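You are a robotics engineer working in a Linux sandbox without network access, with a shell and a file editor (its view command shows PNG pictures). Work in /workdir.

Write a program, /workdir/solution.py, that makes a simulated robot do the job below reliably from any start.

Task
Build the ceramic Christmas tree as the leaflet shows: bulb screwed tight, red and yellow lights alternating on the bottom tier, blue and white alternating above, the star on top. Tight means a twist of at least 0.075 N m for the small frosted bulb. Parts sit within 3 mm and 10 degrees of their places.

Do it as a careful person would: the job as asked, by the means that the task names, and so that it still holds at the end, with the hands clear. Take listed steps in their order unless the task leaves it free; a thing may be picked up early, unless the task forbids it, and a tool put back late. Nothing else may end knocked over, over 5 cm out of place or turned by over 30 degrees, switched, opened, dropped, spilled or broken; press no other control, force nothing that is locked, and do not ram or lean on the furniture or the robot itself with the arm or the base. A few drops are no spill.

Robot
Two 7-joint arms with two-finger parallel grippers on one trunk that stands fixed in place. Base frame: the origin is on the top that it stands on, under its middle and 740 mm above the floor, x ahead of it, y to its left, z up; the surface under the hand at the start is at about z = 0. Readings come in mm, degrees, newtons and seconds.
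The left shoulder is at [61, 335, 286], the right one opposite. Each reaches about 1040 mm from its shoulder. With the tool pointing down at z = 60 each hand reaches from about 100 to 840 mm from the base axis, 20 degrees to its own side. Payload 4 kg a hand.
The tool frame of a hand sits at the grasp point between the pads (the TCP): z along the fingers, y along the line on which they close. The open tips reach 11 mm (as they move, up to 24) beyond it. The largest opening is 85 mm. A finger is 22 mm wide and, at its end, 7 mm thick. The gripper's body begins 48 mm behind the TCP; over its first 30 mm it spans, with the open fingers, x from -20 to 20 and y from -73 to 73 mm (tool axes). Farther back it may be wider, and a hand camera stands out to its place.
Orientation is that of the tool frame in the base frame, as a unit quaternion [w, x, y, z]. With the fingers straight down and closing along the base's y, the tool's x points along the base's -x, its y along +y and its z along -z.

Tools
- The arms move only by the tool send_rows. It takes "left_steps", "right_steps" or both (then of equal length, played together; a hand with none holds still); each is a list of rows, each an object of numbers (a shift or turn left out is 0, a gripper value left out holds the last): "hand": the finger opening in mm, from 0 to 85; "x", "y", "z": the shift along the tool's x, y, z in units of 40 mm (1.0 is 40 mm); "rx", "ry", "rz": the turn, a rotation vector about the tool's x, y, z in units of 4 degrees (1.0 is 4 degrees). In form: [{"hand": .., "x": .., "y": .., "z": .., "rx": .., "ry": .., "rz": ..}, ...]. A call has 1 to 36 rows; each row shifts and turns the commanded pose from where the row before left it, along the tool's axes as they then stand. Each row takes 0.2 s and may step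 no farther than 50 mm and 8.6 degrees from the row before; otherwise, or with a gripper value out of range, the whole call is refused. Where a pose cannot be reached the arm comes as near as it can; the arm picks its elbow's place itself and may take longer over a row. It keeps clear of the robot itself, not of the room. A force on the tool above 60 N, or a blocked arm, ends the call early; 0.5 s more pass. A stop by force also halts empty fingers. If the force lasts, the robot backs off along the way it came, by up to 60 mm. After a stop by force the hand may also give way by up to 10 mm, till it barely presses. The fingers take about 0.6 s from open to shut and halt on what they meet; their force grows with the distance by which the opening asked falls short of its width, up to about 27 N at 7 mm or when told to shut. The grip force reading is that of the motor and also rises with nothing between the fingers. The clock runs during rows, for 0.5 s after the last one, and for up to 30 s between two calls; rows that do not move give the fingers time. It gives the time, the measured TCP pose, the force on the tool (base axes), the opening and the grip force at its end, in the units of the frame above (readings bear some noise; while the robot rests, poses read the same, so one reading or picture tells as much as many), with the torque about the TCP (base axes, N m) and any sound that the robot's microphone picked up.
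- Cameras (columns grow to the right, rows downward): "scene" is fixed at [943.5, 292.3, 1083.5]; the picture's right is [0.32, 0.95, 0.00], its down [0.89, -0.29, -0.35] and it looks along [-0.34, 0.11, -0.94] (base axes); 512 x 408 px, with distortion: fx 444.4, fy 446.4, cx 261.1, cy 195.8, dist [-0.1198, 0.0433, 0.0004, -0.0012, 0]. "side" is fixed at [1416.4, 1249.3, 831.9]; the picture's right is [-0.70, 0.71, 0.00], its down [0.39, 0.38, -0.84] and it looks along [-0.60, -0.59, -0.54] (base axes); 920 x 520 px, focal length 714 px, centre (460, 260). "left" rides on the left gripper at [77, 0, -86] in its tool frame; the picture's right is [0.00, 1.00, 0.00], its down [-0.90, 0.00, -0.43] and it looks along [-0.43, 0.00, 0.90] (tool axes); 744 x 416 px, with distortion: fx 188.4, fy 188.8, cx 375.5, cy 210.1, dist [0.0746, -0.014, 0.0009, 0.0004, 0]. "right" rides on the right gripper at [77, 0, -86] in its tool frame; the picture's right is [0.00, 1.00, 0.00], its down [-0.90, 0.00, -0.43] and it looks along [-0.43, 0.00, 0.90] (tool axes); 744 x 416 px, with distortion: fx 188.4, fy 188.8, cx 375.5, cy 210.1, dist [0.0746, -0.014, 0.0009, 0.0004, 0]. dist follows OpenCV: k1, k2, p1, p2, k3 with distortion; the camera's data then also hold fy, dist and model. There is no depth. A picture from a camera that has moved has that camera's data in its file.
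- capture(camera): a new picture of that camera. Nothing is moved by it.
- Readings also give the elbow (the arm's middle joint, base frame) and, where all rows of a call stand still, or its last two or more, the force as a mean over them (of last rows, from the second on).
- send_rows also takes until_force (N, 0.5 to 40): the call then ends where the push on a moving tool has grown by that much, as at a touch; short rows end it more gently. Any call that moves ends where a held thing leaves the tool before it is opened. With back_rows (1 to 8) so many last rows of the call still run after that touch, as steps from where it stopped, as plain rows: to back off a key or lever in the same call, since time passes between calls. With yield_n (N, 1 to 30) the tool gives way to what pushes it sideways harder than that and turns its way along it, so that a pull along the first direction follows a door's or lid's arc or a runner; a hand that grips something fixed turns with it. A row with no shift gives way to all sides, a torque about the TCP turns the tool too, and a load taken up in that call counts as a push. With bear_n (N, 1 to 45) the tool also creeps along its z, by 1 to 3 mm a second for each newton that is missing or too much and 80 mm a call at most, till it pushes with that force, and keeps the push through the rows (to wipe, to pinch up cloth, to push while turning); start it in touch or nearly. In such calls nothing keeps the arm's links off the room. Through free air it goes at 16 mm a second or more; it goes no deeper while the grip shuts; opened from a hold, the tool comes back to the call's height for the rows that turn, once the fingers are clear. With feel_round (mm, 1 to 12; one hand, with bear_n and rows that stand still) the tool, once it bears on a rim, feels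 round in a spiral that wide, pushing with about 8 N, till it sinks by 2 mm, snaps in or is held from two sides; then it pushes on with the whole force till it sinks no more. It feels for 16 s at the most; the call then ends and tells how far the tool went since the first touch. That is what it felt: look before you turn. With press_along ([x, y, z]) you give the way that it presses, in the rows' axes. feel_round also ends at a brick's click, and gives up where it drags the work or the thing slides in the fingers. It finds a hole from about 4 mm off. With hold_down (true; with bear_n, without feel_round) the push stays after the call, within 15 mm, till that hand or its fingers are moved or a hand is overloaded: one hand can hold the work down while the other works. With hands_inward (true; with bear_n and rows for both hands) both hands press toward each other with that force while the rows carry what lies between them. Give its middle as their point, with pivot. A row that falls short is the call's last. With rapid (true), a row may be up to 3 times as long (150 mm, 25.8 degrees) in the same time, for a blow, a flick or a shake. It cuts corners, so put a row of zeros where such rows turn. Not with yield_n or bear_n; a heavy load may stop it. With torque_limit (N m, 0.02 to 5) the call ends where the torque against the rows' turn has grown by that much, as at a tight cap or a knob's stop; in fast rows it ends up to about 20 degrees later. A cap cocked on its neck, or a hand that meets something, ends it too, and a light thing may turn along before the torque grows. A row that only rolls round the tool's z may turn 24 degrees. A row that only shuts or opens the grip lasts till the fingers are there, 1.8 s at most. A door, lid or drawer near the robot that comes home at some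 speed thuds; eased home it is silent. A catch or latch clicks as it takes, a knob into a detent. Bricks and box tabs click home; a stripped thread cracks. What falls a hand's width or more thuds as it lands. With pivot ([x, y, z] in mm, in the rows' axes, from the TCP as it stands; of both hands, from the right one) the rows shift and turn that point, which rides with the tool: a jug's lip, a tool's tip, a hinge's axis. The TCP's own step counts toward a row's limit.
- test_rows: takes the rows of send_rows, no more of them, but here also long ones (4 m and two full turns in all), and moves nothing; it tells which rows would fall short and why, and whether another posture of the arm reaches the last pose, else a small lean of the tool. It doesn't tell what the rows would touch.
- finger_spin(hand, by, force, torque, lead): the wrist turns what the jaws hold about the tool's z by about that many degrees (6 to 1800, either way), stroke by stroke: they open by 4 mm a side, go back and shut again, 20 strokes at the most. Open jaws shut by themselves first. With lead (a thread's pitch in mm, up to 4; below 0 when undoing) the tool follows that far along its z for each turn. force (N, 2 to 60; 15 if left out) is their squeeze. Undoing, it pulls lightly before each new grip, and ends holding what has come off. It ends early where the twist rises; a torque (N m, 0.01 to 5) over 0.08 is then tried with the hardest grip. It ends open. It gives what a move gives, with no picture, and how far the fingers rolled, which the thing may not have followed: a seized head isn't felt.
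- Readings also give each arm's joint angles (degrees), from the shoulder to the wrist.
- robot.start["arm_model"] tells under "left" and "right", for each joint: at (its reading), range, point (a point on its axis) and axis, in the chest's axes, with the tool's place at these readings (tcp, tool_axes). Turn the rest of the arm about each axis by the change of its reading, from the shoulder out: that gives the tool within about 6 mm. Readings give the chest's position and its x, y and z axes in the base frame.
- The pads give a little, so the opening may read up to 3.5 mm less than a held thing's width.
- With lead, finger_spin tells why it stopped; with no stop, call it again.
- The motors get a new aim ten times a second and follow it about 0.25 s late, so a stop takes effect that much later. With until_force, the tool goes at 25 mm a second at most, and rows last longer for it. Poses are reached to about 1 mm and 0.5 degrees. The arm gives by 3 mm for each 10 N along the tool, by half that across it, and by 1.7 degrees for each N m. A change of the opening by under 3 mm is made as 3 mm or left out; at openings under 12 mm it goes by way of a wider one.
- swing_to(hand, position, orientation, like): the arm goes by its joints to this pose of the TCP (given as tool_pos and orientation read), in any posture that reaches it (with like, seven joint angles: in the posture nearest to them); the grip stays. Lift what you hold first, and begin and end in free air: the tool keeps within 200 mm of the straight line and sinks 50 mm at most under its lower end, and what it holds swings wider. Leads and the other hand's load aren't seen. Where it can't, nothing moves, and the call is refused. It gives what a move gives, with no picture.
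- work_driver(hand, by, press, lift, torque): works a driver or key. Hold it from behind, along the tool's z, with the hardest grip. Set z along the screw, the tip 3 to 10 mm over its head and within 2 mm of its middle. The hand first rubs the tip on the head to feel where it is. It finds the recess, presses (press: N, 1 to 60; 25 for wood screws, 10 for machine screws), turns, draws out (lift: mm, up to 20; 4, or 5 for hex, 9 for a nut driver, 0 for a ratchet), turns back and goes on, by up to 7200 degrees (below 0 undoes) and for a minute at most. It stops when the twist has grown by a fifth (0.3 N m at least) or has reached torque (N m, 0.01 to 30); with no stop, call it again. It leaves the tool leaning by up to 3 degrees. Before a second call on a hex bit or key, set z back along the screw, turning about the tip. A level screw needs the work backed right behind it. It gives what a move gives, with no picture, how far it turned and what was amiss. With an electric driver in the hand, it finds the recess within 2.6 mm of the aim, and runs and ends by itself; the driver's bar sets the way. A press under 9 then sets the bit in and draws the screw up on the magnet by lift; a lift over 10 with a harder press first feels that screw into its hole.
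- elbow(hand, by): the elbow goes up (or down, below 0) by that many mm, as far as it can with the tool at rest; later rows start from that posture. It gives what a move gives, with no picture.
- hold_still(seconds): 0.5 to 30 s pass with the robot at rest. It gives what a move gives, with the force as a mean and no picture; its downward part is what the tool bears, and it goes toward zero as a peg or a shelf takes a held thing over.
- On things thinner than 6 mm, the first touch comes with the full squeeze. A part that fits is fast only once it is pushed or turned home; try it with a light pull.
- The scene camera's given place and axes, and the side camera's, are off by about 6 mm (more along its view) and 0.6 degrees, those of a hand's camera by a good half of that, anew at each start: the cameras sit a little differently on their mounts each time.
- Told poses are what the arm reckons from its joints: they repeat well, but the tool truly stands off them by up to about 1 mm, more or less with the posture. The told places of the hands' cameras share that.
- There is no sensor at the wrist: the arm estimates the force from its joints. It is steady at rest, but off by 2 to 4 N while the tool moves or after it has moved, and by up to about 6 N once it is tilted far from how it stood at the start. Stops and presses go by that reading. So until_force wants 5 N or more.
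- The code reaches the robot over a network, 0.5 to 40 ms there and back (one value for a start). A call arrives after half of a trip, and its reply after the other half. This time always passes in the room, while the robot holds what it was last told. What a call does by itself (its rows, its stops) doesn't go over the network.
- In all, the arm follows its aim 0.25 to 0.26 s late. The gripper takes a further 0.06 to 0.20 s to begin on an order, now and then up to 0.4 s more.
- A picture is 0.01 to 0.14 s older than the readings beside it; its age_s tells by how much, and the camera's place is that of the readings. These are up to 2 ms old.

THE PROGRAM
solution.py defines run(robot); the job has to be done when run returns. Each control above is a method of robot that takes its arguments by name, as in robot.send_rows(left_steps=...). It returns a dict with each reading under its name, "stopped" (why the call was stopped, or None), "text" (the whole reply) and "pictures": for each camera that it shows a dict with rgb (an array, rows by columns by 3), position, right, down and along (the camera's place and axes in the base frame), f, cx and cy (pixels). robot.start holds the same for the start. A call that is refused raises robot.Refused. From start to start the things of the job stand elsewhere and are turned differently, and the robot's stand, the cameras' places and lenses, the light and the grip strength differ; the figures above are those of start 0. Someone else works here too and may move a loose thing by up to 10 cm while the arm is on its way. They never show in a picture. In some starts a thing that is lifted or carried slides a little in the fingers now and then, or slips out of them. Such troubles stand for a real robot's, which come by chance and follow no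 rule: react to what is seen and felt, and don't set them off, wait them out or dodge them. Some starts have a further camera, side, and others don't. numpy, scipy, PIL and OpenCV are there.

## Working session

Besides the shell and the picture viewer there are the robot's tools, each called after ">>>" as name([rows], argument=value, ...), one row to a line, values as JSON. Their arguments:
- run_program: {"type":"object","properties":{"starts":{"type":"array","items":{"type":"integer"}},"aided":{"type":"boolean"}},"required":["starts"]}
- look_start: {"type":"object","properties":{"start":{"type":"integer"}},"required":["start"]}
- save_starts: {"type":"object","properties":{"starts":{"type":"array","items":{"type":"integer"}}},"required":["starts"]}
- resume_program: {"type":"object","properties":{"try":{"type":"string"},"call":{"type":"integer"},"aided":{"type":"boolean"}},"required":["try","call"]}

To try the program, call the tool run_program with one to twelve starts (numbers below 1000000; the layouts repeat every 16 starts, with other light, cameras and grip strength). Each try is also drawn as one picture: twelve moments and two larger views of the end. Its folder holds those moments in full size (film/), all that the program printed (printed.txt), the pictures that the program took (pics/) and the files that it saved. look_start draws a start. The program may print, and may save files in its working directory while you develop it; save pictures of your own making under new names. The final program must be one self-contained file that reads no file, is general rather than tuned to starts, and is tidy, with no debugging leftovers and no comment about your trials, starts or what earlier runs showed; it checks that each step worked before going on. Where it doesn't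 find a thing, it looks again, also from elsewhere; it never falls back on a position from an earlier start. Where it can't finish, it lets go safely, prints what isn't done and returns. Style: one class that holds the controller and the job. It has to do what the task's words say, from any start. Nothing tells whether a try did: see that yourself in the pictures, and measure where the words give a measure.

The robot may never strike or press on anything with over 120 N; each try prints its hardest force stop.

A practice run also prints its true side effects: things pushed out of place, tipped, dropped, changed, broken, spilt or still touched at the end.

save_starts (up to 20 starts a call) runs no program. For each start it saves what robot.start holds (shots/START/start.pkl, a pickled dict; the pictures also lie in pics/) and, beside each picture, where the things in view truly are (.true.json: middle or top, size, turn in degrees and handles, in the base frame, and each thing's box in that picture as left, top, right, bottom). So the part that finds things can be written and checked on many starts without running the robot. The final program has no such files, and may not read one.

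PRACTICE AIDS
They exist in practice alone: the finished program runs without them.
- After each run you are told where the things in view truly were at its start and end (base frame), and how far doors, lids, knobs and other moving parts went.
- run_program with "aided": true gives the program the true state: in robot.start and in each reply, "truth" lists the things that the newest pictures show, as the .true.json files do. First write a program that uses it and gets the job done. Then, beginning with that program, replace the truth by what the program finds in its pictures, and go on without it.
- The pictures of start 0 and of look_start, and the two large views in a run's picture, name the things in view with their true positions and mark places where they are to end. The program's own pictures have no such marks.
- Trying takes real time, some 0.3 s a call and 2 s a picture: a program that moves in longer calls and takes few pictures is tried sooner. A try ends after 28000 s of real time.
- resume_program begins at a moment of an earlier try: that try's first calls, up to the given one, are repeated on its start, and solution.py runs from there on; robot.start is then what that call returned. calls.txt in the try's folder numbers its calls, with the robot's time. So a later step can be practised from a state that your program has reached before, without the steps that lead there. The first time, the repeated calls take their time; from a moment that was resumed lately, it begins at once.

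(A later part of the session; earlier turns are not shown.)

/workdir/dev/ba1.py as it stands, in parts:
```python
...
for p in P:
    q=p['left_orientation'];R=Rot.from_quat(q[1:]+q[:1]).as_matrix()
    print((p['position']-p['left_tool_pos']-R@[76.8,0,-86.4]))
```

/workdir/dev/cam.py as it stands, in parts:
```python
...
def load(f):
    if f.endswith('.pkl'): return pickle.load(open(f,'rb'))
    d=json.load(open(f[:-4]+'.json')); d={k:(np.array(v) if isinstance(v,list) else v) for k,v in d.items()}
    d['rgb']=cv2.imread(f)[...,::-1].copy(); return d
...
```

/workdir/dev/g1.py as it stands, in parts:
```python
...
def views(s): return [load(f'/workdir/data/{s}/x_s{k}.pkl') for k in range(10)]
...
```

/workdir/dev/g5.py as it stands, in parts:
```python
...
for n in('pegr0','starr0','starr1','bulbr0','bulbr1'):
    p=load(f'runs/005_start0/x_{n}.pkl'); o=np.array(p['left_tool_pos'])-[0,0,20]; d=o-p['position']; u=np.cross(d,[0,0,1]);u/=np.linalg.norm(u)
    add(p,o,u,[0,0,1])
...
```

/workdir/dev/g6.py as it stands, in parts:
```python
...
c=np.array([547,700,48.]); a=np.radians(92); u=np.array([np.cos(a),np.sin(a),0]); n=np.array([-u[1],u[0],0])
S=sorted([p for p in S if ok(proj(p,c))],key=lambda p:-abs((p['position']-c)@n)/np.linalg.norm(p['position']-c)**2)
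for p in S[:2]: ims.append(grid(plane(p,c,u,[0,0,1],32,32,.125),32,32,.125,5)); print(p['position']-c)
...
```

View /workdir/v/a.png

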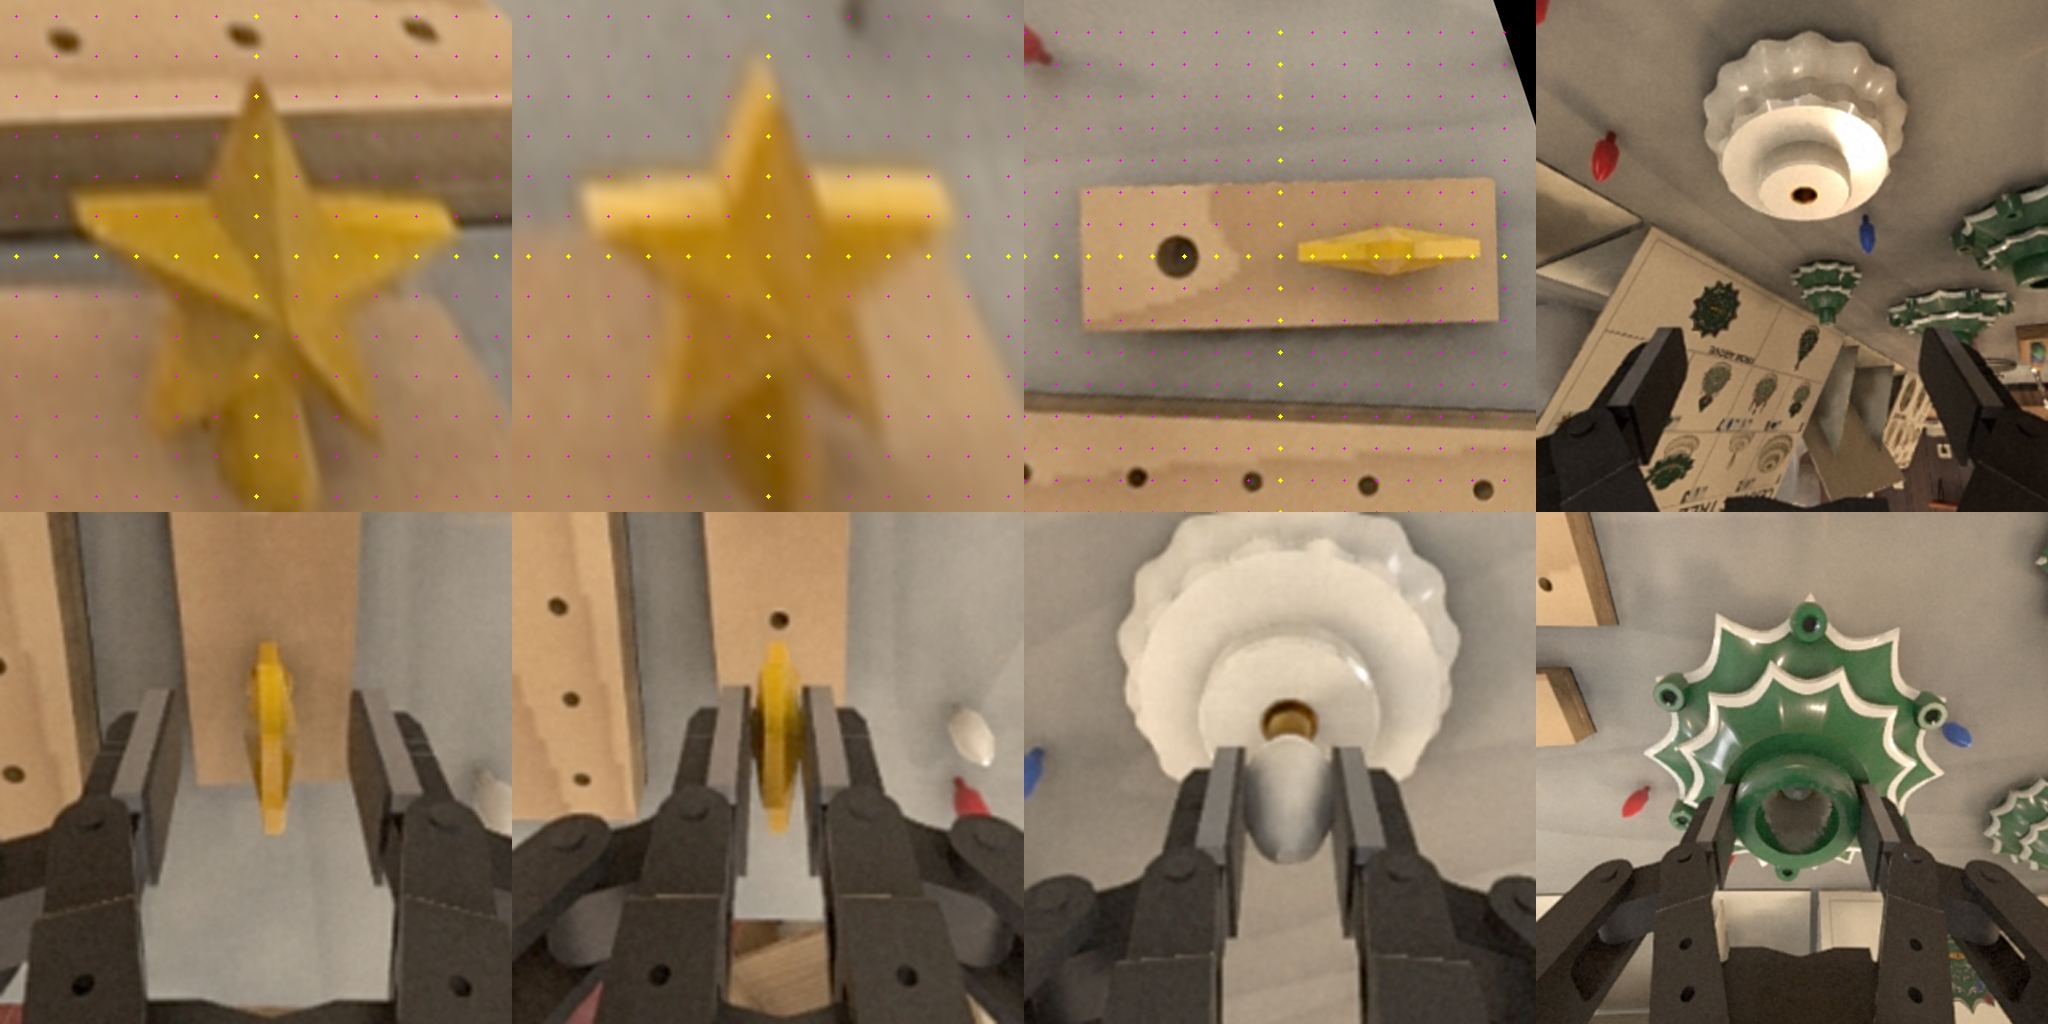

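```bash
mkdir -p /workdir/src; cd /workdir; cat > src/a_head.py <<'E'
"""Builds the ceramic Christmas tree with the left arm and its hand camera.

Lengths are in mm, angles in degrees, places in the robot's base frame. A thing's own frame has its
origin in the middle of its foot (of a light, the bulb and the star: the end of the stem) and z up
along its axis.
"""
from itertools import product
from types import SimpleNamespace as Record

import cv2
import numpy as np
from scipy.optimize import least_squares
from scipy.spatial import ConvexHull
from scipy.spatial.transform import Rotation

UP = np.array([0.0, 0.0, 1.0])
TABLE = ((365, 755), (-20, 870))                # x and y range of the table top that is searched
COLOURS = ("red", "yellow", "blue", "white")
WOOD_TOP = 22.0                                 # height of the tray and of the star's block
TRAY_HOLES = np.array([(x, y, WOOD_TOP) for x in (-21, 21) for y in range(-90, 91, 36)])
BULB_HOLE = np.array([0.0, -32.5, WOOD_TOP])    # in the block
STAR_FOOT = np.array([0.0, 32.5, 10.0])         # in the block

# Tiers. frills: inner edge of each white frill as (radius and height between two tips, radius and
# height at a tip, pointedness, turn); sockets: (radius, height); bore: (radius, height).
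TIERS = {
    "large": Record(frills=((64, 12, 76, 12, 2, 0), (45, 32, 52, 32, 2, 15)), sockets=(70.8, 22), bore=(16.5, 61)),
    "medium": Record(frills=((48, 11, 56, 11, 2, 0), (30, 31, 34.5, 31, 2, 15)), sockets=(51, 22), bore=(11.5, 58)),
    "top": Record(frills=((31.5, 11, 37, 11, 2, 0), (22, 31, 25, 31, 2, 15)), sockets=None, bore=(2.8, 62)),
}
BASE_CIRCLES = ((25.5, 46), (45, 32))
# Profiles (height, radius) of the convex parts of turned things.
PEG_STEM = ((0, 2.6), (12, 2.6))
PEG_BODY = ((12, 5.9), (23, 6.2), (27, 5.2), (31, 3.6), (36, 0.5))
BULB_THREAD = ((0, 4), (2, 5.7), (15, 5.7))
BULB_GLASS = tuple((34 - 20.5 * np.cos(a), 11 * np.sin(a)) for a in np.linspace(0.5, np.pi, 16))

# What an edge must stand out by, in each picture channel, as a share of the table's brightness.
NOISE = {"red": 0.06, "yellow": 0.06, "blue": 0.06, "white": 0.025, "light": 0.05, "frill": 0.1}


class TreeBuilder:
    """The controller of the arm, the camera work and the job."""
E
cat > src/b_vision.py <<'E'

    # ------------------------------------------------------------------ geometry

    @staticmethod
    def turn(axis, degrees):
        return Rotation.from_euler(axis, degrees, degrees=True).as_matrix()

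    @classmethod
    def hand_axes(cls, yaw, tilt=0.0):
        """Tool axes with the camera facing along yaw and the fingers leaning away from it by tilt."""
        return cls.turn("z", yaw) @ cls.turn("y", -tilt) @ np.diag([-1.0, 1.0, -1.0])

    @staticmethod
    def heading(vector):
        return float(np.degrees(np.arctan2(vector[1], vector[0])))

    @staticmethod
    def wrap(angle, period=360):
        return (angle + period / 2) % period - period / 2

    @classmethod
    def thing(cls, kind, position, yaw=0.0, colour=None):
        return Record(kind=kind, colour=colour, p=np.array(position, float), R=cls.turn("z", yaw), seen=0.0)

    @staticmethod
    def on(thing, points):
        """Points of a thing's own frame in the base frame."""
        return np.asarray(points, float) @ thing.R.T + thing.p

    @staticmethod
    def ring(radius, height, count, centre=(0, 0)):
        angles = np.arange(count) * 2 * np.pi / count
        return np.c_[centre[0] + radius * np.cos(angles), centre[1] + radius * np.sin(angles), np.full(count, height)]

    # ------------------------------------------------------------------ pictures

    def as_view(self, picture, tool, opening):
        view = Record(picture=picture, tool=tool, opening=opening, channels={})
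        self.place_camera(view)
        return view

    def place_camera(self, view):
        """Sets the camera's pose, corrected for its mount, and marks the pixels that the hand hides."""
        view.eye, view.axes = self.mounted(view.picture, self.mount)
        view.free = np.zeros(view.picture["rgb"].shape[:2], np.uint8)
        view.free[3:-3, 3:-3] = 1
        for low, high in self.hand_boxes(view.opening)[:7]:
            low = np.maximum(low, (-99, -99, -85))
            corners = np.array(list(product(*zip(low, high)))) @ view.tool[1].T + view.tool[0]
            outline = cv2.convexHull(np.round(self.project(view, corners)).astype(np.int32))
            cv2.fillConvexPoly(view.free, outline, 0)

    @staticmethod
    def mounted(picture, mount):
        axes = np.array([picture["right"], picture["down"], picture["along"]], float).T
        return picture["position"] + axes @ mount[:3], axes @ Rotation.from_rotvec(mount[3:], degrees=True).as_matrix()

    @staticmethod
    def project(view, points):
        """Pixel places of points; those outside the lens's field land far outside the picture."""
        picture = view.picture
        local = ((points - view.eye) @ view.axes).astype(np.float32)
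        depth = np.maximum(local[..., 2], np.hypot(local[..., 0], local[..., 1]) / 2.4 + 1e-3)
        x, y = local[..., 0] / depth, local[..., 1] / depth
        k1, k2, p1, p2, k3 = map(float, picture.get("dist", (0,) * 5))
        r2 = x * x + y * y
        radial = 1 + r2 * (k1 + r2 * (k2 + r2 * k3))
        u = x * radial + 2 * p1 * x * y + p2 * (r2 + 2 * x * x)
        v = y * radial + 2 * p2 * x * y + p1 * (r2 + 2 * y * y)
        return np.stack([u * picture["f"] + picture["cx"], v * picture.get("fy", picture["f"]) + picture["cy"]], -1)

    @staticmethod
    def sample(image, pixels, border=cv2.BORDER_REPLICATE):
        pixels = np.asarray(pixels, np.float32)
        grid = pixels.reshape(-1, pixels.shape[-2], 2)
        values = cv2.remap(image, grid, None, cv2.INTER_LINEAR, borderMode=border)
        return values.reshape(pixels.shape[:-1] + image.shape[2:])

    def visible(self, view, pixels):
        return self.sample(view.free, pixels, cv2.BORDER_CONSTANT) > 0

    def channel(self, view, name):
        """One quality of a picture, such as its redness, measured against the table's grey."""
        if name not in view.channels:
            r, g, b = cv2.split(cv2.GaussianBlur((view.picture["rgb"] / self.grey).astype(np.float32), (0, 0), 0.6))
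            view.channels.update(
                red=r - np.maximum(g, b), yellow=np.minimum(r, g) - b, blue=b - np.maximum(r, g),
                green=g - np.maximum(r, b), white=(np.minimum(r, g) + 2 * b) / 3, light=(r + g) / 2, frill=(r + b) / 2,
                wood=r - b)
        return view.channels[name]

    @staticmethod
    def table_grid(height, step=1.5):
        (x0, x1), (y0, y1) = TABLE
        x, y = np.meshgrid(np.arange(x0 - 15, x1 + 15, step), np.arange(y0 - 15, y1 + 15, step), indexing="ij")
        return np.stack([x, y, np.full_like(x, height)], -1)

    def top_view(self, views, names, height):
        """Maps of the table as seen from above, sharp at that height: the median of all views."""
        grid = self.table_grid(height)
        layers, count = [], 0
        for view in views:
            pixels = self.project(view, grid)
            reach = np.linalg.norm(grid[..., :2] - view.eye[:2], axis=-1)
            good = self.visible(view, pixels) & (reach < 1.1 * (view.eye[2] - height))
            layers.append([np.where(good, self.sample(self.channel(view, name), pixels), 9) for name in names])
            count = count + good
        ranked = np.sort(layers, axis=0)
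        middle = [np.take_along_axis(ranked, np.maximum(i, 0)[None, None], 0)[0] for i in ((count - 1) // 2, count // 2)]
        maps = (middle[0] + middle[1]) / 2
        for layer in maps:
            layer[count == 0] = np.median(layer[count > 0]) if count.any() else 0
        return grid, dict(zip(names, maps.astype(np.float32)))

    @staticmethod
    def respond(layer, inside, outside, step=1.5):
        """At each place of a map, the mean over the inside points less that over the outside points."""
        half = int(np.abs(np.r_[inside, outside][:, :2]).max() / step) + 2
        kernel = np.zeros((2 * half + 1, 2 * half + 1), np.float32)
        for points, sign in ((inside, 1), (outside, -1)):
            cells = np.round(points[:, :2] / step).astype(int) + half
            np.add.at(kernel, tuple(cells.T), sign / len(points))
        return cv2.filter2D(layer, -1, cv2.GaussianBlur(kernel, (0, 0), 0.7), borderType=cv2.BORDER_REPLICATE)

    @staticmethod
    def peaks(score, least, count, apart=7):
        cells = np.argwhere((score >= cv2.dilate(score, np.ones((apart, apart), np.uint8))) & (score > least))
        return sorted(map(tuple, cells), key=lambda cell: -score[cell])[:count]

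    # ------------------------------------------------------------------ how the things look

    @classmethod
    def convex_parts(cls, thing):
        """The small things as convex parts, each with the channel in which it stands out."""
        def turned(profile):
            return np.vstack([cls.ring(radius, height, 24) for height, radius in profile])

        if thing.kind == "peg":
            return [(thing.colour, turned(PEG_BODY)), (thing.colour, turned(PEG_STEM))]
        if thing.kind == "bulb":
            return [("white", turned(BULB_GLASS)), ("yellow", turned(BULB_THREAD))]
        parts = []
        for tip in range(0, 360, 72):
            corners = [(radius * np.sin(np.radians(tip + side)), y, 36.5 + radius * np.cos(np.radians(tip + side)))
                       for radius, side, half in ((24, 0, 2.5), (10.3, 36, 2.5), (10.3, -36, 2.5), (0, 0, 6.4))
                       for y in (-half, half)]
            parts.append(("yellow", np.array(corners)))
        return parts + [("yellow", turned(((12, 5.8), (18, 5.5), (24, 3))))]

    @classmethod
    def silhouette(cls, thing, eye):
        """The outline of a small thing as seen from eye, given in the thing's frame."""
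        parts = cls.convex_parts(thing)
        ray = parts[0][1].mean(0) - eye
        distance = np.linalg.norm(ray)
        side = np.cross(ray, (0.6, 0.8, 0.01))
        frame = np.array([side, np.cross(side, ray), ray])
        frame /= np.linalg.norm(frame, axis=1, keepdims=True)

        def flat(points):
            local = (points - eye) @ frame.T
            return local[:, :2] / local[:, 2:] * distance

        hulls = [ConvexHull(flat(corners)) for _, corners in parts]
        for (name, corners), hull in zip(parts, hulls):
            loop = np.r_[hull.vertices, hull.vertices[0]]
            along = np.r_[0, np.cumsum(np.linalg.norm(np.diff(hull.points[loop], axis=0), axis=1))]
            marks = np.arange(0, along[-1], distance / 190)
            points, ahead = (np.stack([np.interp(marks + shift, along, c, period=along[-1]) for c in corners[loop].T], 1)
                             for shift in (0, 0.2))
            keep = np.ones(len(points), bool)
            for other in hulls:
                if other is not hull:
                    keep &= (flat(points) @ other.equations[:, :2].T + other.equations[:, 2]).max(1) > 0.6
            yield name, points[keep], ahead[keep]

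    @classmethod
    def frill(cls, shape, angles):
        inner, low, outer, high, power, turn = shape
        share = (1 - np.abs(cls.wrap(angles - turn, 30)) / 15) ** power
        radius = inner + (outer - inner) * share
        return np.c_[radius * np.cos(np.radians(angles)), radius * np.sin(np.radians(angles)), low + (high - low) * share]

    @classmethod
    def sockets(cls, kind):
        return cls.ring(*TIERS[kind].sockets, 6)

    @classmethod
    def markings(cls, thing, eye):
        """The edges on a large thing that can be seen from eye, given in the thing's frame."""
        def circle(name, radius, height, centre=(0, 0), dark_inside=True):
            points = cls.ring(radius, height, int(10 + 2.5 * radius), centre)
            radial = points - (centre[0], centre[1], height)
            return name, points, points + np.cross(UP, radial) * (-0.2 if dark_inside else 0.2) / radius

        def facing(curve, slope):
            name, points, ahead = curve
            normal = points * (1, 1, 0) / np.hypot(*points.T[:2])[:, None] * np.tan(np.radians(slope)) + UP
            keep = ((eye - points) * normal).sum(1) > 0
            return name, points[keep], ahead[keep]

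        def rectangle(x, y):
            corners = np.array([(x, -y, WOOD_TOP), (x, y, WOOD_TOP), (-x, y, WOOD_TOP), (-x, -y, WOOD_TOP)])
            for a, b in zip(corners, np.roll(corners, -1, 0)):
                points = np.linspace(a, b, 14)[1:-1]
                yield "light", points, points + (b - a) * 0.002

        if thing.kind == "tray":
            return [circle("light", 3, WOOD_TOP, hole) for hole in TRAY_HOLES]
        if thing.kind == "block":
            return [circle("light", 6.5, WOOD_TOP, BULB_HOLE), *rectangle(22.5, 65)]
        if thing.kind == "base":
            boss, shelf = (circle("white", *size, dark_inside=False) for size in BASE_CIRCLES)
            return [circle("frill", 8, 46), boss, facing(shelf, 40)]
        tier = TIERS[thing.kind]
        curves = [circle("light", *tier.bore)]
        angles = np.arange(1.25, 360, 2.5)
        for shape, slope in zip(tier.frills, (68, 55)):
            bare = np.abs(cls.wrap(angles, 60)) > (8 if tier.sockets and shape is tier.frills[0] else 0)
            curves.append(facing(("frill", cls.frill(shape, angles[bare]), cls.frill(shape, angles[bare] - 0.2)), slope))
        if tier.sockets:
            curves += [facing(circle("light", 3, hole[2], hole), 50) for hole in cls.sockets(thing.kind)]
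        return curves

    def edges(self, thing, views, gap):
        """Per view and channel: points on the thing's edges, and the step in pixels to their bright side."""
        found = []
        for view in views:
            eye = (view.eye - thing.p) @ thing.R
            small = thing.kind in ("peg", "bulb", "star")
            curves = list(self.silhouette(thing, eye) if small else self.markings(thing, eye))
            for name in sorted({curve[0] for curve in curves if len(curve[1])}):
                points, ahead = (np.vstack([curve[i] for curve in curves if curve[0] == name]) for i in (1, 2))
                pixels = self.project(view, self.on(thing, points))
                along = self.project(view, self.on(thing, ahead)) - pixels
                step = along[:, ::-1] * (gap, -gap) / (np.linalg.norm(along, axis=1, keepdims=True) + 1e-9)
                keep = self.visible(view, pixels - step) & self.visible(view, pixels + step)
                if keep.any():
                    found.append((view, name, points[keep], step[keep]))
        return found

    def contrast(self, edges, positions, axes):
        """For each of several poses, by how many noise levels each edge point stands out."""
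        columns = [np.zeros((len(positions), 0))]
        for view, name, points, step in edges:
            pixels = self.project(view, points @ axes.transpose(0, 2, 1) + positions[:, None])
            image = self.channel(view, name)
            columns.append((self.sample(image, pixels + step) - self.sample(image, pixels - step)) / NOISE[name])
        return np.hstack(columns)

    def support(self, thing, views):
        """The share of a thing's edges that the views show, or None if it is out of their sight."""
        values = self.contrast(self.edges(thing, views, 1.0), thing.p[None], thing.R[None])
        return float(np.tanh(values).mean()) if values.size >= 12 else None

    def fit(self, thing, views, spread, frame=np.eye(3), caution=0.01):
        """Moves a thing's pose onto its edges in the views; spread is how far (3 shifts, 3 turns) it may be off."""
        spread = np.array(spread, float)
        free = spread > 0
        middle = UP * {"peg": 20, "bulb": 34, "star": 36}.get(thing.kind, 20)
        centre, axes = self.on(thing, middle), thing.R

        def poses(shares):
            change = np.zeros((len(shares), 6))
            change[:, free] = shares * spread[free]
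            turned = Rotation.from_rotvec(change[:, 3:] @ frame.T, degrees=True).as_matrix() @ axes
            return centre + change[:, :3] @ frame.T - turned @ middle, turned

        mean, scatter = np.zeros(free.sum()), np.eye(free.sum())
        for gap in (2.0, 1.4, 0.9, 0.9):
            edges = self.edges(thing, views, gap)
            if not edges:
                break
            for _ in range(2):
                shares = self.random.multivariate_normal(mean, scatter, 45 * free.sum())
                score = np.arcsinh(self.contrast(edges, *poses(shares))).mean(1) - caution * (shares ** 2).sum(1)
                best = shares[np.argsort(-score)[:len(shares) // 9]]
                mean, scatter = best.mean(0), 0.85 * np.cov(best.T).reshape(scatter.shape) + 0.15 * scatter
            (thing.p,), (thing.R,) = poses(mean[None])
        thing.seen = self.support(thing, views) or 0.0
        return thing.seen
E
cat > src/c_hand.py <<'E'

    @staticmethod
    def finger_tip(opening):
        """How far the finger tips reach beyond the TCP."""
        return float(np.interp(opening, (0, 25, 40, 52, 65, 75, 85), (24.2, 24, 23, 21.5, 18.5, 15.5, 11)))

    @classmethod
    def hand_boxes(cls, opening):
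        """The hand as boxes (low corner, high corner) in the tool's frame."""
        tip, gap = cls.finger_tip(opening), opening / 2
        finger = [((-11, gap, tip - 38), (11, gap + 7.5, tip)),
                  ((-8, gap + 7, tip - 38), (8, gap + 14, tip - 4)),
                  ((-20, gap * 0.8 + 4, -80), (20, min(gap + 45, 74), tip - 36))]
        mirrored = [((low[0], -high[1], low[2]), (high[0], -low[1], high[2])) for low, high in finger]
        return finger + mirrored + [((-32, -64, -110), (32, 64, -48)), ((30, -25, -112), (97, 25, -70))]
E
cat > dev/off.py <<'E'
import sys,pickle,numpy as np,cv2,glob,time
from scipy.spatial.transform import Rotation as Rot
np.set_printoptions(suppress=True,precision=2,linewidth=200)
exec(''.join(open(f).read() for f in sorted(glob.glob('/workdir/src/[a-y]_*.py'))),globals())
def blank():
    b=TreeBuilder.__new__(TreeBuilder); b.mount=np.zeros(6); b.grey=np.array([150,135,120.]); b.random=np.random.default_rng(0); return b
def vw(b,f):
    p=pickle.load(open(f,'rb')); q=p['left_orientation']
    v=b.as_view(p,(np.array(p['left_tool_pos']),Rot.from_quat(q[1:]+q[:1]).as_matrix()),p['left_gripper_width']); return v
def truth(V):
    T={}
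    for v in V:
        for t in v.picture['truth']: T[(t['name'],tuple(t['centre']))]=t
    return list(T.values())
def draw(b,v,things,sc=3,box=None,mask=False):
    im=(255*(v.picture['rgb'][...,::-1]/255)**.8).astype(np.uint8)
    if mask: im[v.free==0,2]=im[v.free==0,2]//2+70
    im=cv2.resize(im,None,fx=sc,fy=sc,interpolation=cv2.INTER_CUBIC)
    for t in things:
        for _,name,P,st in b.edges(t,[v],1):
            uv=(b.project(v,b.on(t,P))+.5)*sc-.5
            for a in uv: cv2.circle(im,(int(round(a[0])),int(round(a[1]))),0 if sc<4 else 1,(255,0,255) if t.colour!='red' else (255,255,0),-1)
    if box is not None: im=im[box[1]*sc:box[3]*sc,box[0]*sc:box[2]*sc]
    return im
def around(b,v,t,half,sc):
    u,w=b.project(v,b.on(t,[0,0,20])).round().astype(int); u=np.clip(u,half,744-half);w=np.clip(w,half,416-half)
    return draw(b,v,[t],sc,(u-half,w-half,u+half,w+half))
def sheet(ims,cols,out='/workdir/v/a.png'):
    h=max(i.shape[0] for i in ims);w=max(i.shape[1] for i in ims)
    W=np.zeros((h*-(-len(ims)//cols),w*cols,3),np.uint8)
    for k,i in enumerate(ims): W[h*(k//cols):h*(k//cols)+i.shape[0],w*(k%cols):w*(k%cols)+i.shape[1]]=i
    cv2.imwrite(out,W)
E
cat > dev/t1.py <<'E'
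from off import *
b=blank(); b.mount=np.array([-1,-.3,-4.64,-.38,-.18,.34])
ims=[draw(b,vw(b,f'runs/{f}.pkl'),[],2,(140,190,610,416),True) for f in('004_start0/x_cal0','005_start0/x_star0','005_start0/x_peg2','009_start0/x_l3')]
sheet(ims,2)
E
python dev/t1.py
```

```text
(no output)
```

View /workdir/v/a.png

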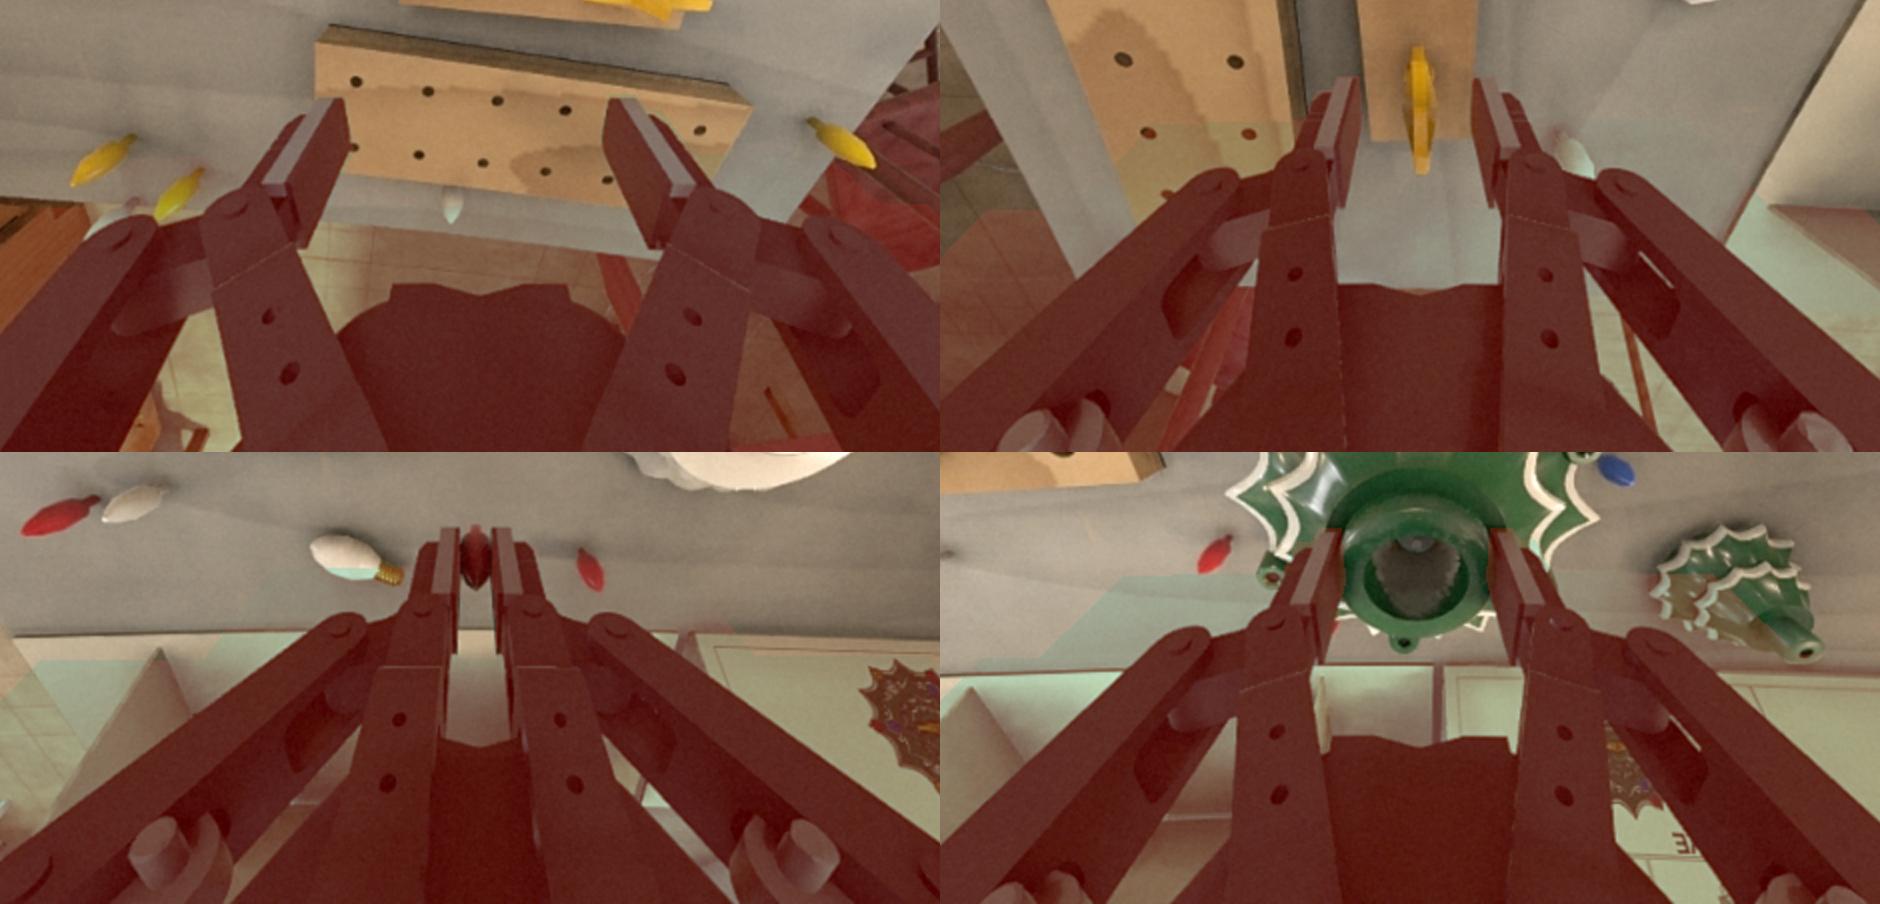

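```bash
cd /workdir; python - <<'E'
import re
s=open('src/c_hand.py').read()
a=s.index('        finger = [')
s=s[:a]+'''        finger = [((-11, gap, tip - 38), (11, gap + 7.5, tip)),
                  ((-8, gap + 7, tip - 38), (8, gap + 14, tip - 4)),
                  ((-20, gap * 0.6 + 3, -78), (20, gap + 18, tip - 37)),
                  ((-15, gap, -78), (15, min(gap + 42, 74), tip - 44))]
        mirrored = [((low[0], -high[1], low[2]), (high[0], -low[1], high[2])) for low, high in finger]
        span = min(gap + 58, 74)
        return finger + mirrored + [((-20, -span, -100), (20, span, -48)), ((-38, -45, -150), (38, 45, -78)),
                                    ((38, -25, -112), (97, 25, -70))]
'''
open('src/c_hand.py','w').write(s)
s=open('src/b_vision.py').read()
s=s.replace("[:7]:","[:-1]:")
a=s.index('    @staticmethod\n    def respond'); b=s.index('    # ------------------------------------------------------------------ how the things look')
s=s[:a]+'''    def candidates(self, grid, layer, inside, outside, yaws=(0,), count=1, least=0.02):
        """The places (x, y, yaw) where a map is highest at a shape's inside points and low at its outside points."""
        step = grid[1, 0, 0] - grid[0, 0, 0]
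        half = int(np.linalg.norm(np.r_[inside, outside][:, :2], axis=1).max() / step) + 3
        scores = []
        for yaw in yaws:
            kernel = np.zeros((2 * half + 1, 2 * half + 1), np.float32)
            for points, sign in ((inside, 1), (outside, -1)):
                cells = np.round(points @ self.turn("z", yaw).T / step).astype(int)[:, :2] + half
                np.add.at(kernel, tuple(cells.T), sign / len(points))
            scores.append(cv2.filter2D(layer, -1, cv2.GaussianBlur(kernel, (0, 0), 0.7), borderType=cv2.BORDER_REPLICATE))
        score, best = np.max(scores, 0), np.argmax(scores, 0)
        cells = map(tuple, np.argwhere((score >= cv2.dilate(score, np.ones((9, 9), np.uint8))) & (score > least)))
        return [(*grid[cell][:2], yaws[best[cell]]) for cell in sorted(cells, key=lambda cell: -score[cell])[:count]]

'''+s[b:]
open('src/b_vision.py','w').write(s)
E
cat > src/d_find.py <<'E'

    # ------------------------------------------------------------------ finding the things

    @staticmethod
    def prisms(thing):
        """A thing's bulk as upright prisms: x, y, heading, half length, half width, rounding, top."""
        x, y, z = thing.p
        axis = thing.R[:, 2]
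        yaw = np.degrees(np.arctan2(thing.R[1, 0], thing.R[0, 0]))
        if thing.kind in ("tray", "block"):
            return [(x, y, yaw, *((40, 108) if thing.kind == "tray" else (22.5, 65)), 0, WOOD_TOP)]
        if thing.kind == "star":
            return [(x, y, yaw, 23, 3, 0, z + 46), (x, y, yaw, 2, 0, 6.5, z + 61)]
        if thing.kind in BULK:
            return [(x, y, 0, 0, 0, radius, z + top) for radius, top in BULK[thing.kind]]
        balls = ((3, 3), (10, 4), (17, 6.3), (24, 6.3), (32, 4)) if thing.kind == "peg" else \\
            ((5, 6), (14, 7), (24, 9.5), (34, 11), (45, 9.5))
        if axis[2] > 0.9:
            return [(x, y, 0, 0, 0, max(radius for _, radius in balls), z + sum(balls[-1]))]
        return [(*(thing.p + along * axis)[:2], 0, 0, 0, radius, z + along * axis[2] + radius) for along, radius in balls]

    @staticmethod
    def gaps(points, prisms):
        """Horizontal and vertical distance of each point from each prism; below zero within it."""
        x, y, yaw, length, width, rounding, top = np.array(prisms, float).reshape(-1, 7).T
        dx, dy = points[..., :1] - x, points[..., 1:2] - y
        cos, sin = np.cos(np.radians(yaw)), np.sin(np.radians(yaw))
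        a, b = np.abs(dx * cos + dy * sin) - length, np.abs(dy * cos - dx * sin) - width
        beside = np.hypot(np.maximum(a, 0), np.maximum(b, 0)) + np.minimum(np.maximum(a, b), 0) - rounding
        return beside, points[..., 2:] - top

    def covered(self, points, things, margin):
        """Which points lie within a margin of the ground that these things cover."""
        prisms = [prism for thing in things for prism in self.prisms(thing)[:1 if thing.kind in BULK else None]]
        return (self.gaps(np.asarray(points, float), prisms)[0] < margin).any(-1)

    def close_views(self, thing, views, count=5):
        middle = self.on(thing, UP * 20)
        views = [view for view in views if self.visible(view, self.project(view, middle[None]))[0]]
        return sorted(views, key=lambda view: np.linalg.norm(view.eye - middle))[:count]

    def best_fit(self, guesses, views, spread):
        """Fits each guess at a thing and returns the one that the views show best."""
        for guess in guesses:
            self.fit(guess, self.close_views(guess, views), spread)
        return max(guesses, key=lambda guess: guess.seen, default=None)

    def table_colour(self, views):
        grid = self.table_grid(0, 12).reshape(-1, 3)
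        colours = []
        for view in views:
            pixels = self.project(view, grid)
            colours.append(self.sample(view.picture["rgb"], pixels)[self.visible(view, pixels)])
        return np.median(np.vstack(colours), axis=0)

    def wood_places(self, grid, layer, half_x, half_y, count):
        """Where a wooden board of this size may lie."""
        x, y = np.meshgrid(np.arange(-half_x - 6, half_x + 7, 3), np.arange(-half_y - 6, half_y + 7, 3))
        points = np.c_[x.ravel(), y.ravel(), np.zeros(x.size)]
        inside = (np.abs(points[:, 0]) < half_x) & (np.abs(points[:, 1]) < half_y)
        return self.candidates(grid, np.clip(layer, 0, 0.35), points[inside], points[~inside], range(0, 180, 3), count)

    def hole_pixel(self, view, hole, reach):
        """The pixel at the middle of a tray hole that lies within reach of the given place, if it is in plain view."""
        offsets = np.arange(-reach - 9, reach + 9.1, 0.5)
        patch = np.stack([*np.meshgrid(offsets, offsets, indexing="ij"), np.zeros((len(offsets),) * 2)], -1) + hole
        pixels = self.project(view, patch)
        light = self.sample(self.channel(view, "light"), pixels)
        spots = cv2.GaussianBlur(light, (0, 0), 9) - cv2.GaussianBlur(light, (0, 0), 3)
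        middle = patch[18:-18, 18:-18].reshape(-1, 3)[spots[18:-18, 18:-18].argmax()]
        radius = np.linalg.norm(patch - middle, axis=-1)
        wood, dark = np.median(light[abs(radius - 7) < 1]), light[radius < 3].min()
        if dark > 0.7 * wood or light[abs(radius - 7) < 1].min() < 0.75 * wood or not self.visible(view, pixels)[radius < 8].all():
            return None
        weight = np.clip(((wood - light) / (wood - dark) - 0.3) / 0.4, 0, 1) * (radius < 6.5)
        return self.project(view, (patch * weight[..., None]).sum((0, 1)) / weight.sum())

    def calibrate(self, views):
        """Finds how the camera sits on its mount from the tray's holes. Returns whether that worked."""
        self.grey = self.table_colour(views)
        for view in views:
            view.channels.clear()
        grid, maps = self.top_view(views, ["wood"], WOOD_TOP)
        places = self.wood_places(grid, maps["wood"], 40, 108, 1)
        if not places:
            return False
        guess = np.r_[self.mount, places[0]]

        def holes(values):
            return self.on(self.thing("tray", (*values[6:8], 0), values[8]), TRAY_HOLES)

        def errors(values):
            lenses = [self.mounted(view.picture, values[:6]) for view in views]
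            places = holes(values)
            return np.concatenate([self.project(Record(picture=views[i].picture, eye=lenses[i][0], axes=lenses[i][1]), places[j])
                                   - pixel for i, j, pixel in sightings] + [values[:6] * (0.01, 0.01, 0.01, 0.1, 0.1, 0.1)])

        for reach in (14, 4):
            sightings = [(i, j, self.hole_pixel(view, hole, reach)) for i, view in enumerate(views)
                         for j, hole in enumerate(holes(guess)) if np.linalg.norm((hole - view.eye)[:2]) < 240]
            sightings = [sighting for sighting in sightings if sighting[2] is not None]
            if len(sightings) < 24:
                return False
            result = least_squares(lambda change: errors(guess + change - 1), np.ones(9), loss="soft_l1", f_scale=0.3, diff_step=0.02)
            guess = guess + result.x - 1
            self.mount = guess[:6]
            for view in views:
                self.place_camera(view)
        return np.median(np.abs(result.fun)) < 0.3

    def find_boards(self, views):
        """The tray, the block, and the star in the block."""
        grid, maps = self.top_view(views, ["wood"], WOOD_TOP)
        found = []
        for kind, size in (("tray", (40, 108)), ("block", (22.5, 65))):
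            layer = np.where(self.covered(grid, found, 2), 0, maps["wood"])
            guesses = [self.thing(kind, (x, y, 0), yaw + turn) for x, y, yaw in self.wood_places(grid, layer, *size, 1)
                       for turn in (0, 180)]
            best = self.best_fit(guesses, views, (2, 2, 0, 0, 0, 1.5))
            if best and best.seen > 0.5:
                found.append(best)
        for block in [thing for thing in found if thing.kind == "block"]:
            guesses = [self.thing("star", self.on(block, STAR_FOOT), self.heading(block.R[:, 1]) + turn) for turn in range(0, 180, 30)]
            star = self.best_fit(guesses, views, (0.5, 0.5, 0.3, 1, 1, 12))
            if star.seen > 0.4:
                found.append(star)
        return found

    def find_ceramics(self, views, kinds, known):
        """The base and the tiers of these kinds, standing on the table."""
        grid, maps = self.top_view(views, ["green", "white"], 28)
        found = []
        for kind in kinds:
            radius = BULK[kind][0][0]
            layer = np.clip(maps["white"], 0, 1.6) if kind == "base" else np.clip(maps["green"], 0, 0.15)
            layer = np.where(self.covered(grid, known + found, 0), np.median(layer), layer)
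            inside = np.vstack([self.ring(share * radius, 0, 60) for share in (0.45, 0.55, 0.65, 0.75)])
            places = self.candidates(grid, layer, inside, self.ring(radius + 6, 0, 90), count=2)
            guesses = [self.thing(kind, (x, y, 0), yaw) for x, y, _ in places for yaw in ((0,) if kind == "base" else range(0, 60, 10))]
            best = self.best_fit(guesses, views, (3, 3, 0, 0, 0, 0 if kind == "base" else 4))
            if best and best.seen > 0.45:
                found.append(best)
        return found

    def laid(self, kind, middle, heading, colour=None):
        """A light or the bulb on its side, its thickest place over middle, its tip towards heading."""
        along, height = LYING[kind]
        thing = self.thing(kind, (middle[0], middle[1], height), 0, colour)
        thing.R = self.turn("z", heading) @ self.turn("y", 90)
        thing.p -= along * thing.R[:, 2]
        return thing

    def find_small(self, views, wanted, known):
        """The bulb and the lights, standing or lying; wanted tells how many of each (kind, colour) there are."""
        names = sorted({colour or "white" for _, colour in wanted})
        grid, high = self.top_view(views, names, 22)
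        _, low = self.top_view(views, names, 8)
        found = []
        for (kind, colour), count in wanted.items():
            name = colour or "white"
            taken = self.covered(grid, known + found, 2)
            layers = [np.where(taken, np.median(maps[name]), maps[name]) for maps in (high, low)]
            pool = []
            if kind == "peg":
                inside = np.r_[self.ring(1.5, 0, 6), self.ring(4, 0, 12)]
                for x, y, _ in self.candidates(grid, layers[0], inside, self.ring(9, 0, 24), count=count + 4):
                    pool.append(self.best_fit([self.thing(kind, (x, y, 0), 0, colour)], views, (2, 2, 0, 0, 0, 0)))
            if sum(thing.seen > 0.8 for thing in pool) < count:
                profile = PEG_STEM + PEG_BODY if kind == "peg" else BULB_GLASS
                along = np.arange(profile[0][0], profile[-1][0], 1.5)
                radius = np.interp(along, *zip(*profile))
                inside, outside = (np.vstack([np.c_[along - LYING[kind][0], side * width, 0 * along] for side in (-1, 1)])
                                   for width in (radius / 2, radius + 3))
                for x, y, yaw in self.candidates(grid, layers[1], inside, outside, range(0, 360, 15), count + 3):
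                    guesses = [self.laid(kind, (x, y), yaw + turn, colour) for turn in (0, 180)]
                    pool.append(self.best_fit(guesses, views, (3, 3, 0, 0, 0, 8)))
            picked = []
            for thing in sorted(pool, key=lambda thing: -thing.seen):
                if len(picked) < count and thing.seen > 0.45 and not self.covered(self.on(thing, UP * 20), known + found + picked, 4):
                    picked.append(thing)
            found += picked
        return found
E
python - <<'E'
s=open('/workdir/src/a_head.py').read()
s=s.replace("BASE_CIRCLES =","""# The bulk of the round things as discs (radius, top), widest first.
BULK = {
    "base": ((57, 18), (50, 32), (26, 46)),
    "large": ((81, 14), (77, 22), (56, 35), (44, 41), (34, 47), (26, 61)),
    "medium": ((61, 14), (57, 22), (38, 34), (29, 40), (24, 45), (19.5, 58)),
    "top": ((39, 14), (28, 34), (17, 44), (9, 62)),
}
LYING = {"peg": (21, 6.2), "bulb": (34, 11)}    # where along it a lying thing is gripped, and its axis's height
BASE_CIRCLES =""")
open('/workdir/src/a_head.py','w').write(s)
E
cat > dev/t2.py <<'E'
from off import *
NAME={'base':'base','large':'large','medium':'medium','top':'top'}
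def scan(s,d=None):
    b=blank(); V=[vw(b,f'{d or "data/%d"%s}/x_s{k}.pkl') for k in range(10)]
    t0=time.time(); okc=b.calibrate(V); t1=time.time()
    F=b.find_boards(V); t2=time.time()
    F+=b.find_ceramics(V,['base','large','medium','top'],F); t3=time.time()
    F+=b.find_small(V,{('bulb',None):1,**{('peg',c):3 for c in COLOURS}},F); t4=time.time()
    T=truth(V); print(s,okc,b.mount,'t',np.diff([t0,t1,t2,t3,t4]).round(1),len(F))
    out=[]
    for f in F:
        if f.kind in NAME:
            t=[t for t in T if f.kind in t['name']][0]; e=f.p[:2]-t['centre'][:2]; ya=b.wrap(b.heading(f.R[:,0])-t['yaw'],30 if f.kind=='top' else 60)
            out.append(f'{f.kind[:3]} {f.seen:.2f} ({e[0]:.1f},{e[1]:.1f},{ya*(f.kind!="base"):.1f})')
        elif f.kind=='peg':
            c=b.on(f,UP*18); t=min([t for t in T if f.colour+' peg' in t['name']],key=lambda t:np.linalg.norm(c-t['centre'])); e=c-t['centre']
            out.append(f'{f.colour[0]}{"L"*int(f.R[2,2]<.5)} {f.seen:.2f}'+(f' ({e[0]:.1f},{e[1]:.1f},{e[2]:.0f})' if np.abs(e).max()>1.6 else ''))
        else: out.append(f'{f.kind} {f.seen:.2f}')
    print('   ',' | '.join(out),flush=True)
    pickle.dump((b.mount,b.grey,F),open(f'data/found{s}.pkl','wb'))
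    return b,V,F
if __name__=='__main__':
    for s in map(int,sys.argv[1:]): scan(s)
E
export OMP_NUM_THREADS=1 OPENBLAS_NUM_THREADS=1; python dev/t2.py 0 9 & python dev/t2.py 4 14; wait
```

```text
Traceback (most recent call last):
  File "/workdir/dev/t2.py", line 1, in <module>
    from off import *
  File "/workdir/dev/off.py", line 4, in <module>
    exec(''.join(open(f).read() for f in sorted(glob.glob('/workdir/src/[a-y]_*.py'))),globals())
    ~~~~^^^^^^^^^^^^^^^^^^^^^^^^^^^^^^^^^^^^^^^^^^^^^^^^^^^^^^^^^^^^^^^^^^^^^^^^^^^^^^^^^^^^^^^^^
  File "<string>", line 366
    balls = ((3, 3), (10, 4), (17, 6.3), (24, 6.3), (32, 4)) if thing.kind == "peg" else \\
                                                                                          ^
SyntaxError: unexpected character after line continuation character
Traceback (most recent call last):
  File "/workdir/dev/t2.py", line 1, in <module>
    from off import *
  File "/workdir/dev/off.py", line 4, in <module>
    exec(''.join(open(f).read() for f in sorted(glob.glob('/workdir/src/[a-y]_*.py'))),globals())
    ~~~~^^^^^^^^^^^^^^^^^^^^^^^^^^^^^^^^^^^^^^^^^^^^^^^^^^^^^^^^^^^^^^^^^^^^^^^^^^^^^^^^^^^^^^^^^
  File "<string>", line 366
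    balls = ((3, 3), (10, 4), (17, 6.3), (24, 6.3), (32, 4)) if thing.kind == "peg" else \\
                                                                                          ^
SyntaxError: unexpected character after line continuation character
```

```bash
cd /workdir; python - <<'E'
s=open('src/d_find.py').read()
a=s.index('        balls = ((3, 3)'); b=s.index('        if axis[2] > 0.9')
s=s[:a]+'        balls = BALLS[thing.kind]\n'+s[b:]
open('src/d_find.py','w').write(s)
s=open('src/a_head.py').read()
s=s.replace("LYING =","""# The bulk of a light and of the bulb as balls (place along the axis, radius).
BALLS = {"peg": ((3, 3), (10, 4), (17, 6.3), (24, 6.3), (32, 4)), "bulb": ((5, 6), (14, 7), (24, 9.5), (34, 11), (45, 9.5))}
LYING =""")
open('src/a_head.py','w').write(s)
E
export OMP_NUM_THREADS=1 OPENBLAS_NUM_THREADS=1; python dev/t2.py 0 9 > v/o1 2>&1 & python dev/t2.py 4 14; wait; cat v/o1
```

```text
4 True [ 1.71  1.55 -2.46 -0.14  0.15  0.17] t [1.7 3.3 5.  4.1] 19
    tray 1.00 | block 0.97 | star 0.98 | bas 0.88 (0.5,0.5,-0.0) | lar 0.95 (0.7,1.9,0.2) | med 0.94 (0.7,1.0,-0.5) | bulb 0.99 | r 1.00 | r 0.99 | r 0.94 | y 1.00 | y 1.00 | y 0.99 | b 0.99 | b 0.99 (0.6,1.8,0) | b 0.98 | w 0.91 | w 0.89 | wL 0.77 (-193.3,240.1,-12)
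14 True [ 4.89 -0.44  0.19  0.24  0.24 -0.26] t [1.4 2.3 4.1 5.2] 20
    tray 1.00 | block 0.98 | star 0.99 | bas 0.99 (-0.7,0.3,0.0) | lar 0.95 (0.0,0.6,-0.1) | med 0.88 (-1.1,0.6,-0.2) | top 0.62 (-0.9,-0.4,-6.6) | bulb 0.99 | r 1.00 | r 1.00 | r 1.00 | y 1.00 | y 1.00 | y 0.99 | bL 1.00 | b 0.99 | b 0.90 | wL 0.99 | w 0.89 | wL 0.82 (-44.3,194.6,-12)
0 True [-0.75  0.25 -4.43 -0.25 -0.22  0.32] t [1.8 2.5 4.5 3.7] 20
    tray 1.00 | block 0.98 | star 0.99 | bas 0.99 (0.1,-0.9,-0.0) | lar 0.96 (-0.7,-1.9,-0.5) | med 0.90 (-0.3,-1.2,0.0) | top 0.78 (-0.5,-1.7,0.1) | bulb 0.99 | r 1.00 | r 1.00 | r 0.99 | y 1.00 | y 1.00 (0.0,-1.6,0) | y 1.00 (0.0,-1.7,0) | b 1.00 | b 0.99 | b 0.99 | wL 0.81 (-107.4,-271.5,-12) | w 0.78 | wL 0.78 (-107.0,-204.6,-12)
9 True [-4.75  1.36  8.91 -0.35 -0.21  0.36] t [1.4 2.1 4.2 3.3] 20
    tray 1.00 | block 0.98 | star 0.99 | bas 0.93 (0.1,0.2,0.0) | lar 0.95 (0.5,0.2,-0.0) | med 0.89 (0.9,-0.6,-0.1) | top 0.89 (0.3,-0.1,-0.4) | bulb 1.00 | r 1.00 | r 1.00 | r 1.00 | y 1.00 | y 1.00 | y 1.00 | b 0.99 | b 0.99 | b 0.99 | wL 0.80 (-66.2,-34.4,-12) | wL 0.79 (-66.0,84.2,-12) | w 0.76
```

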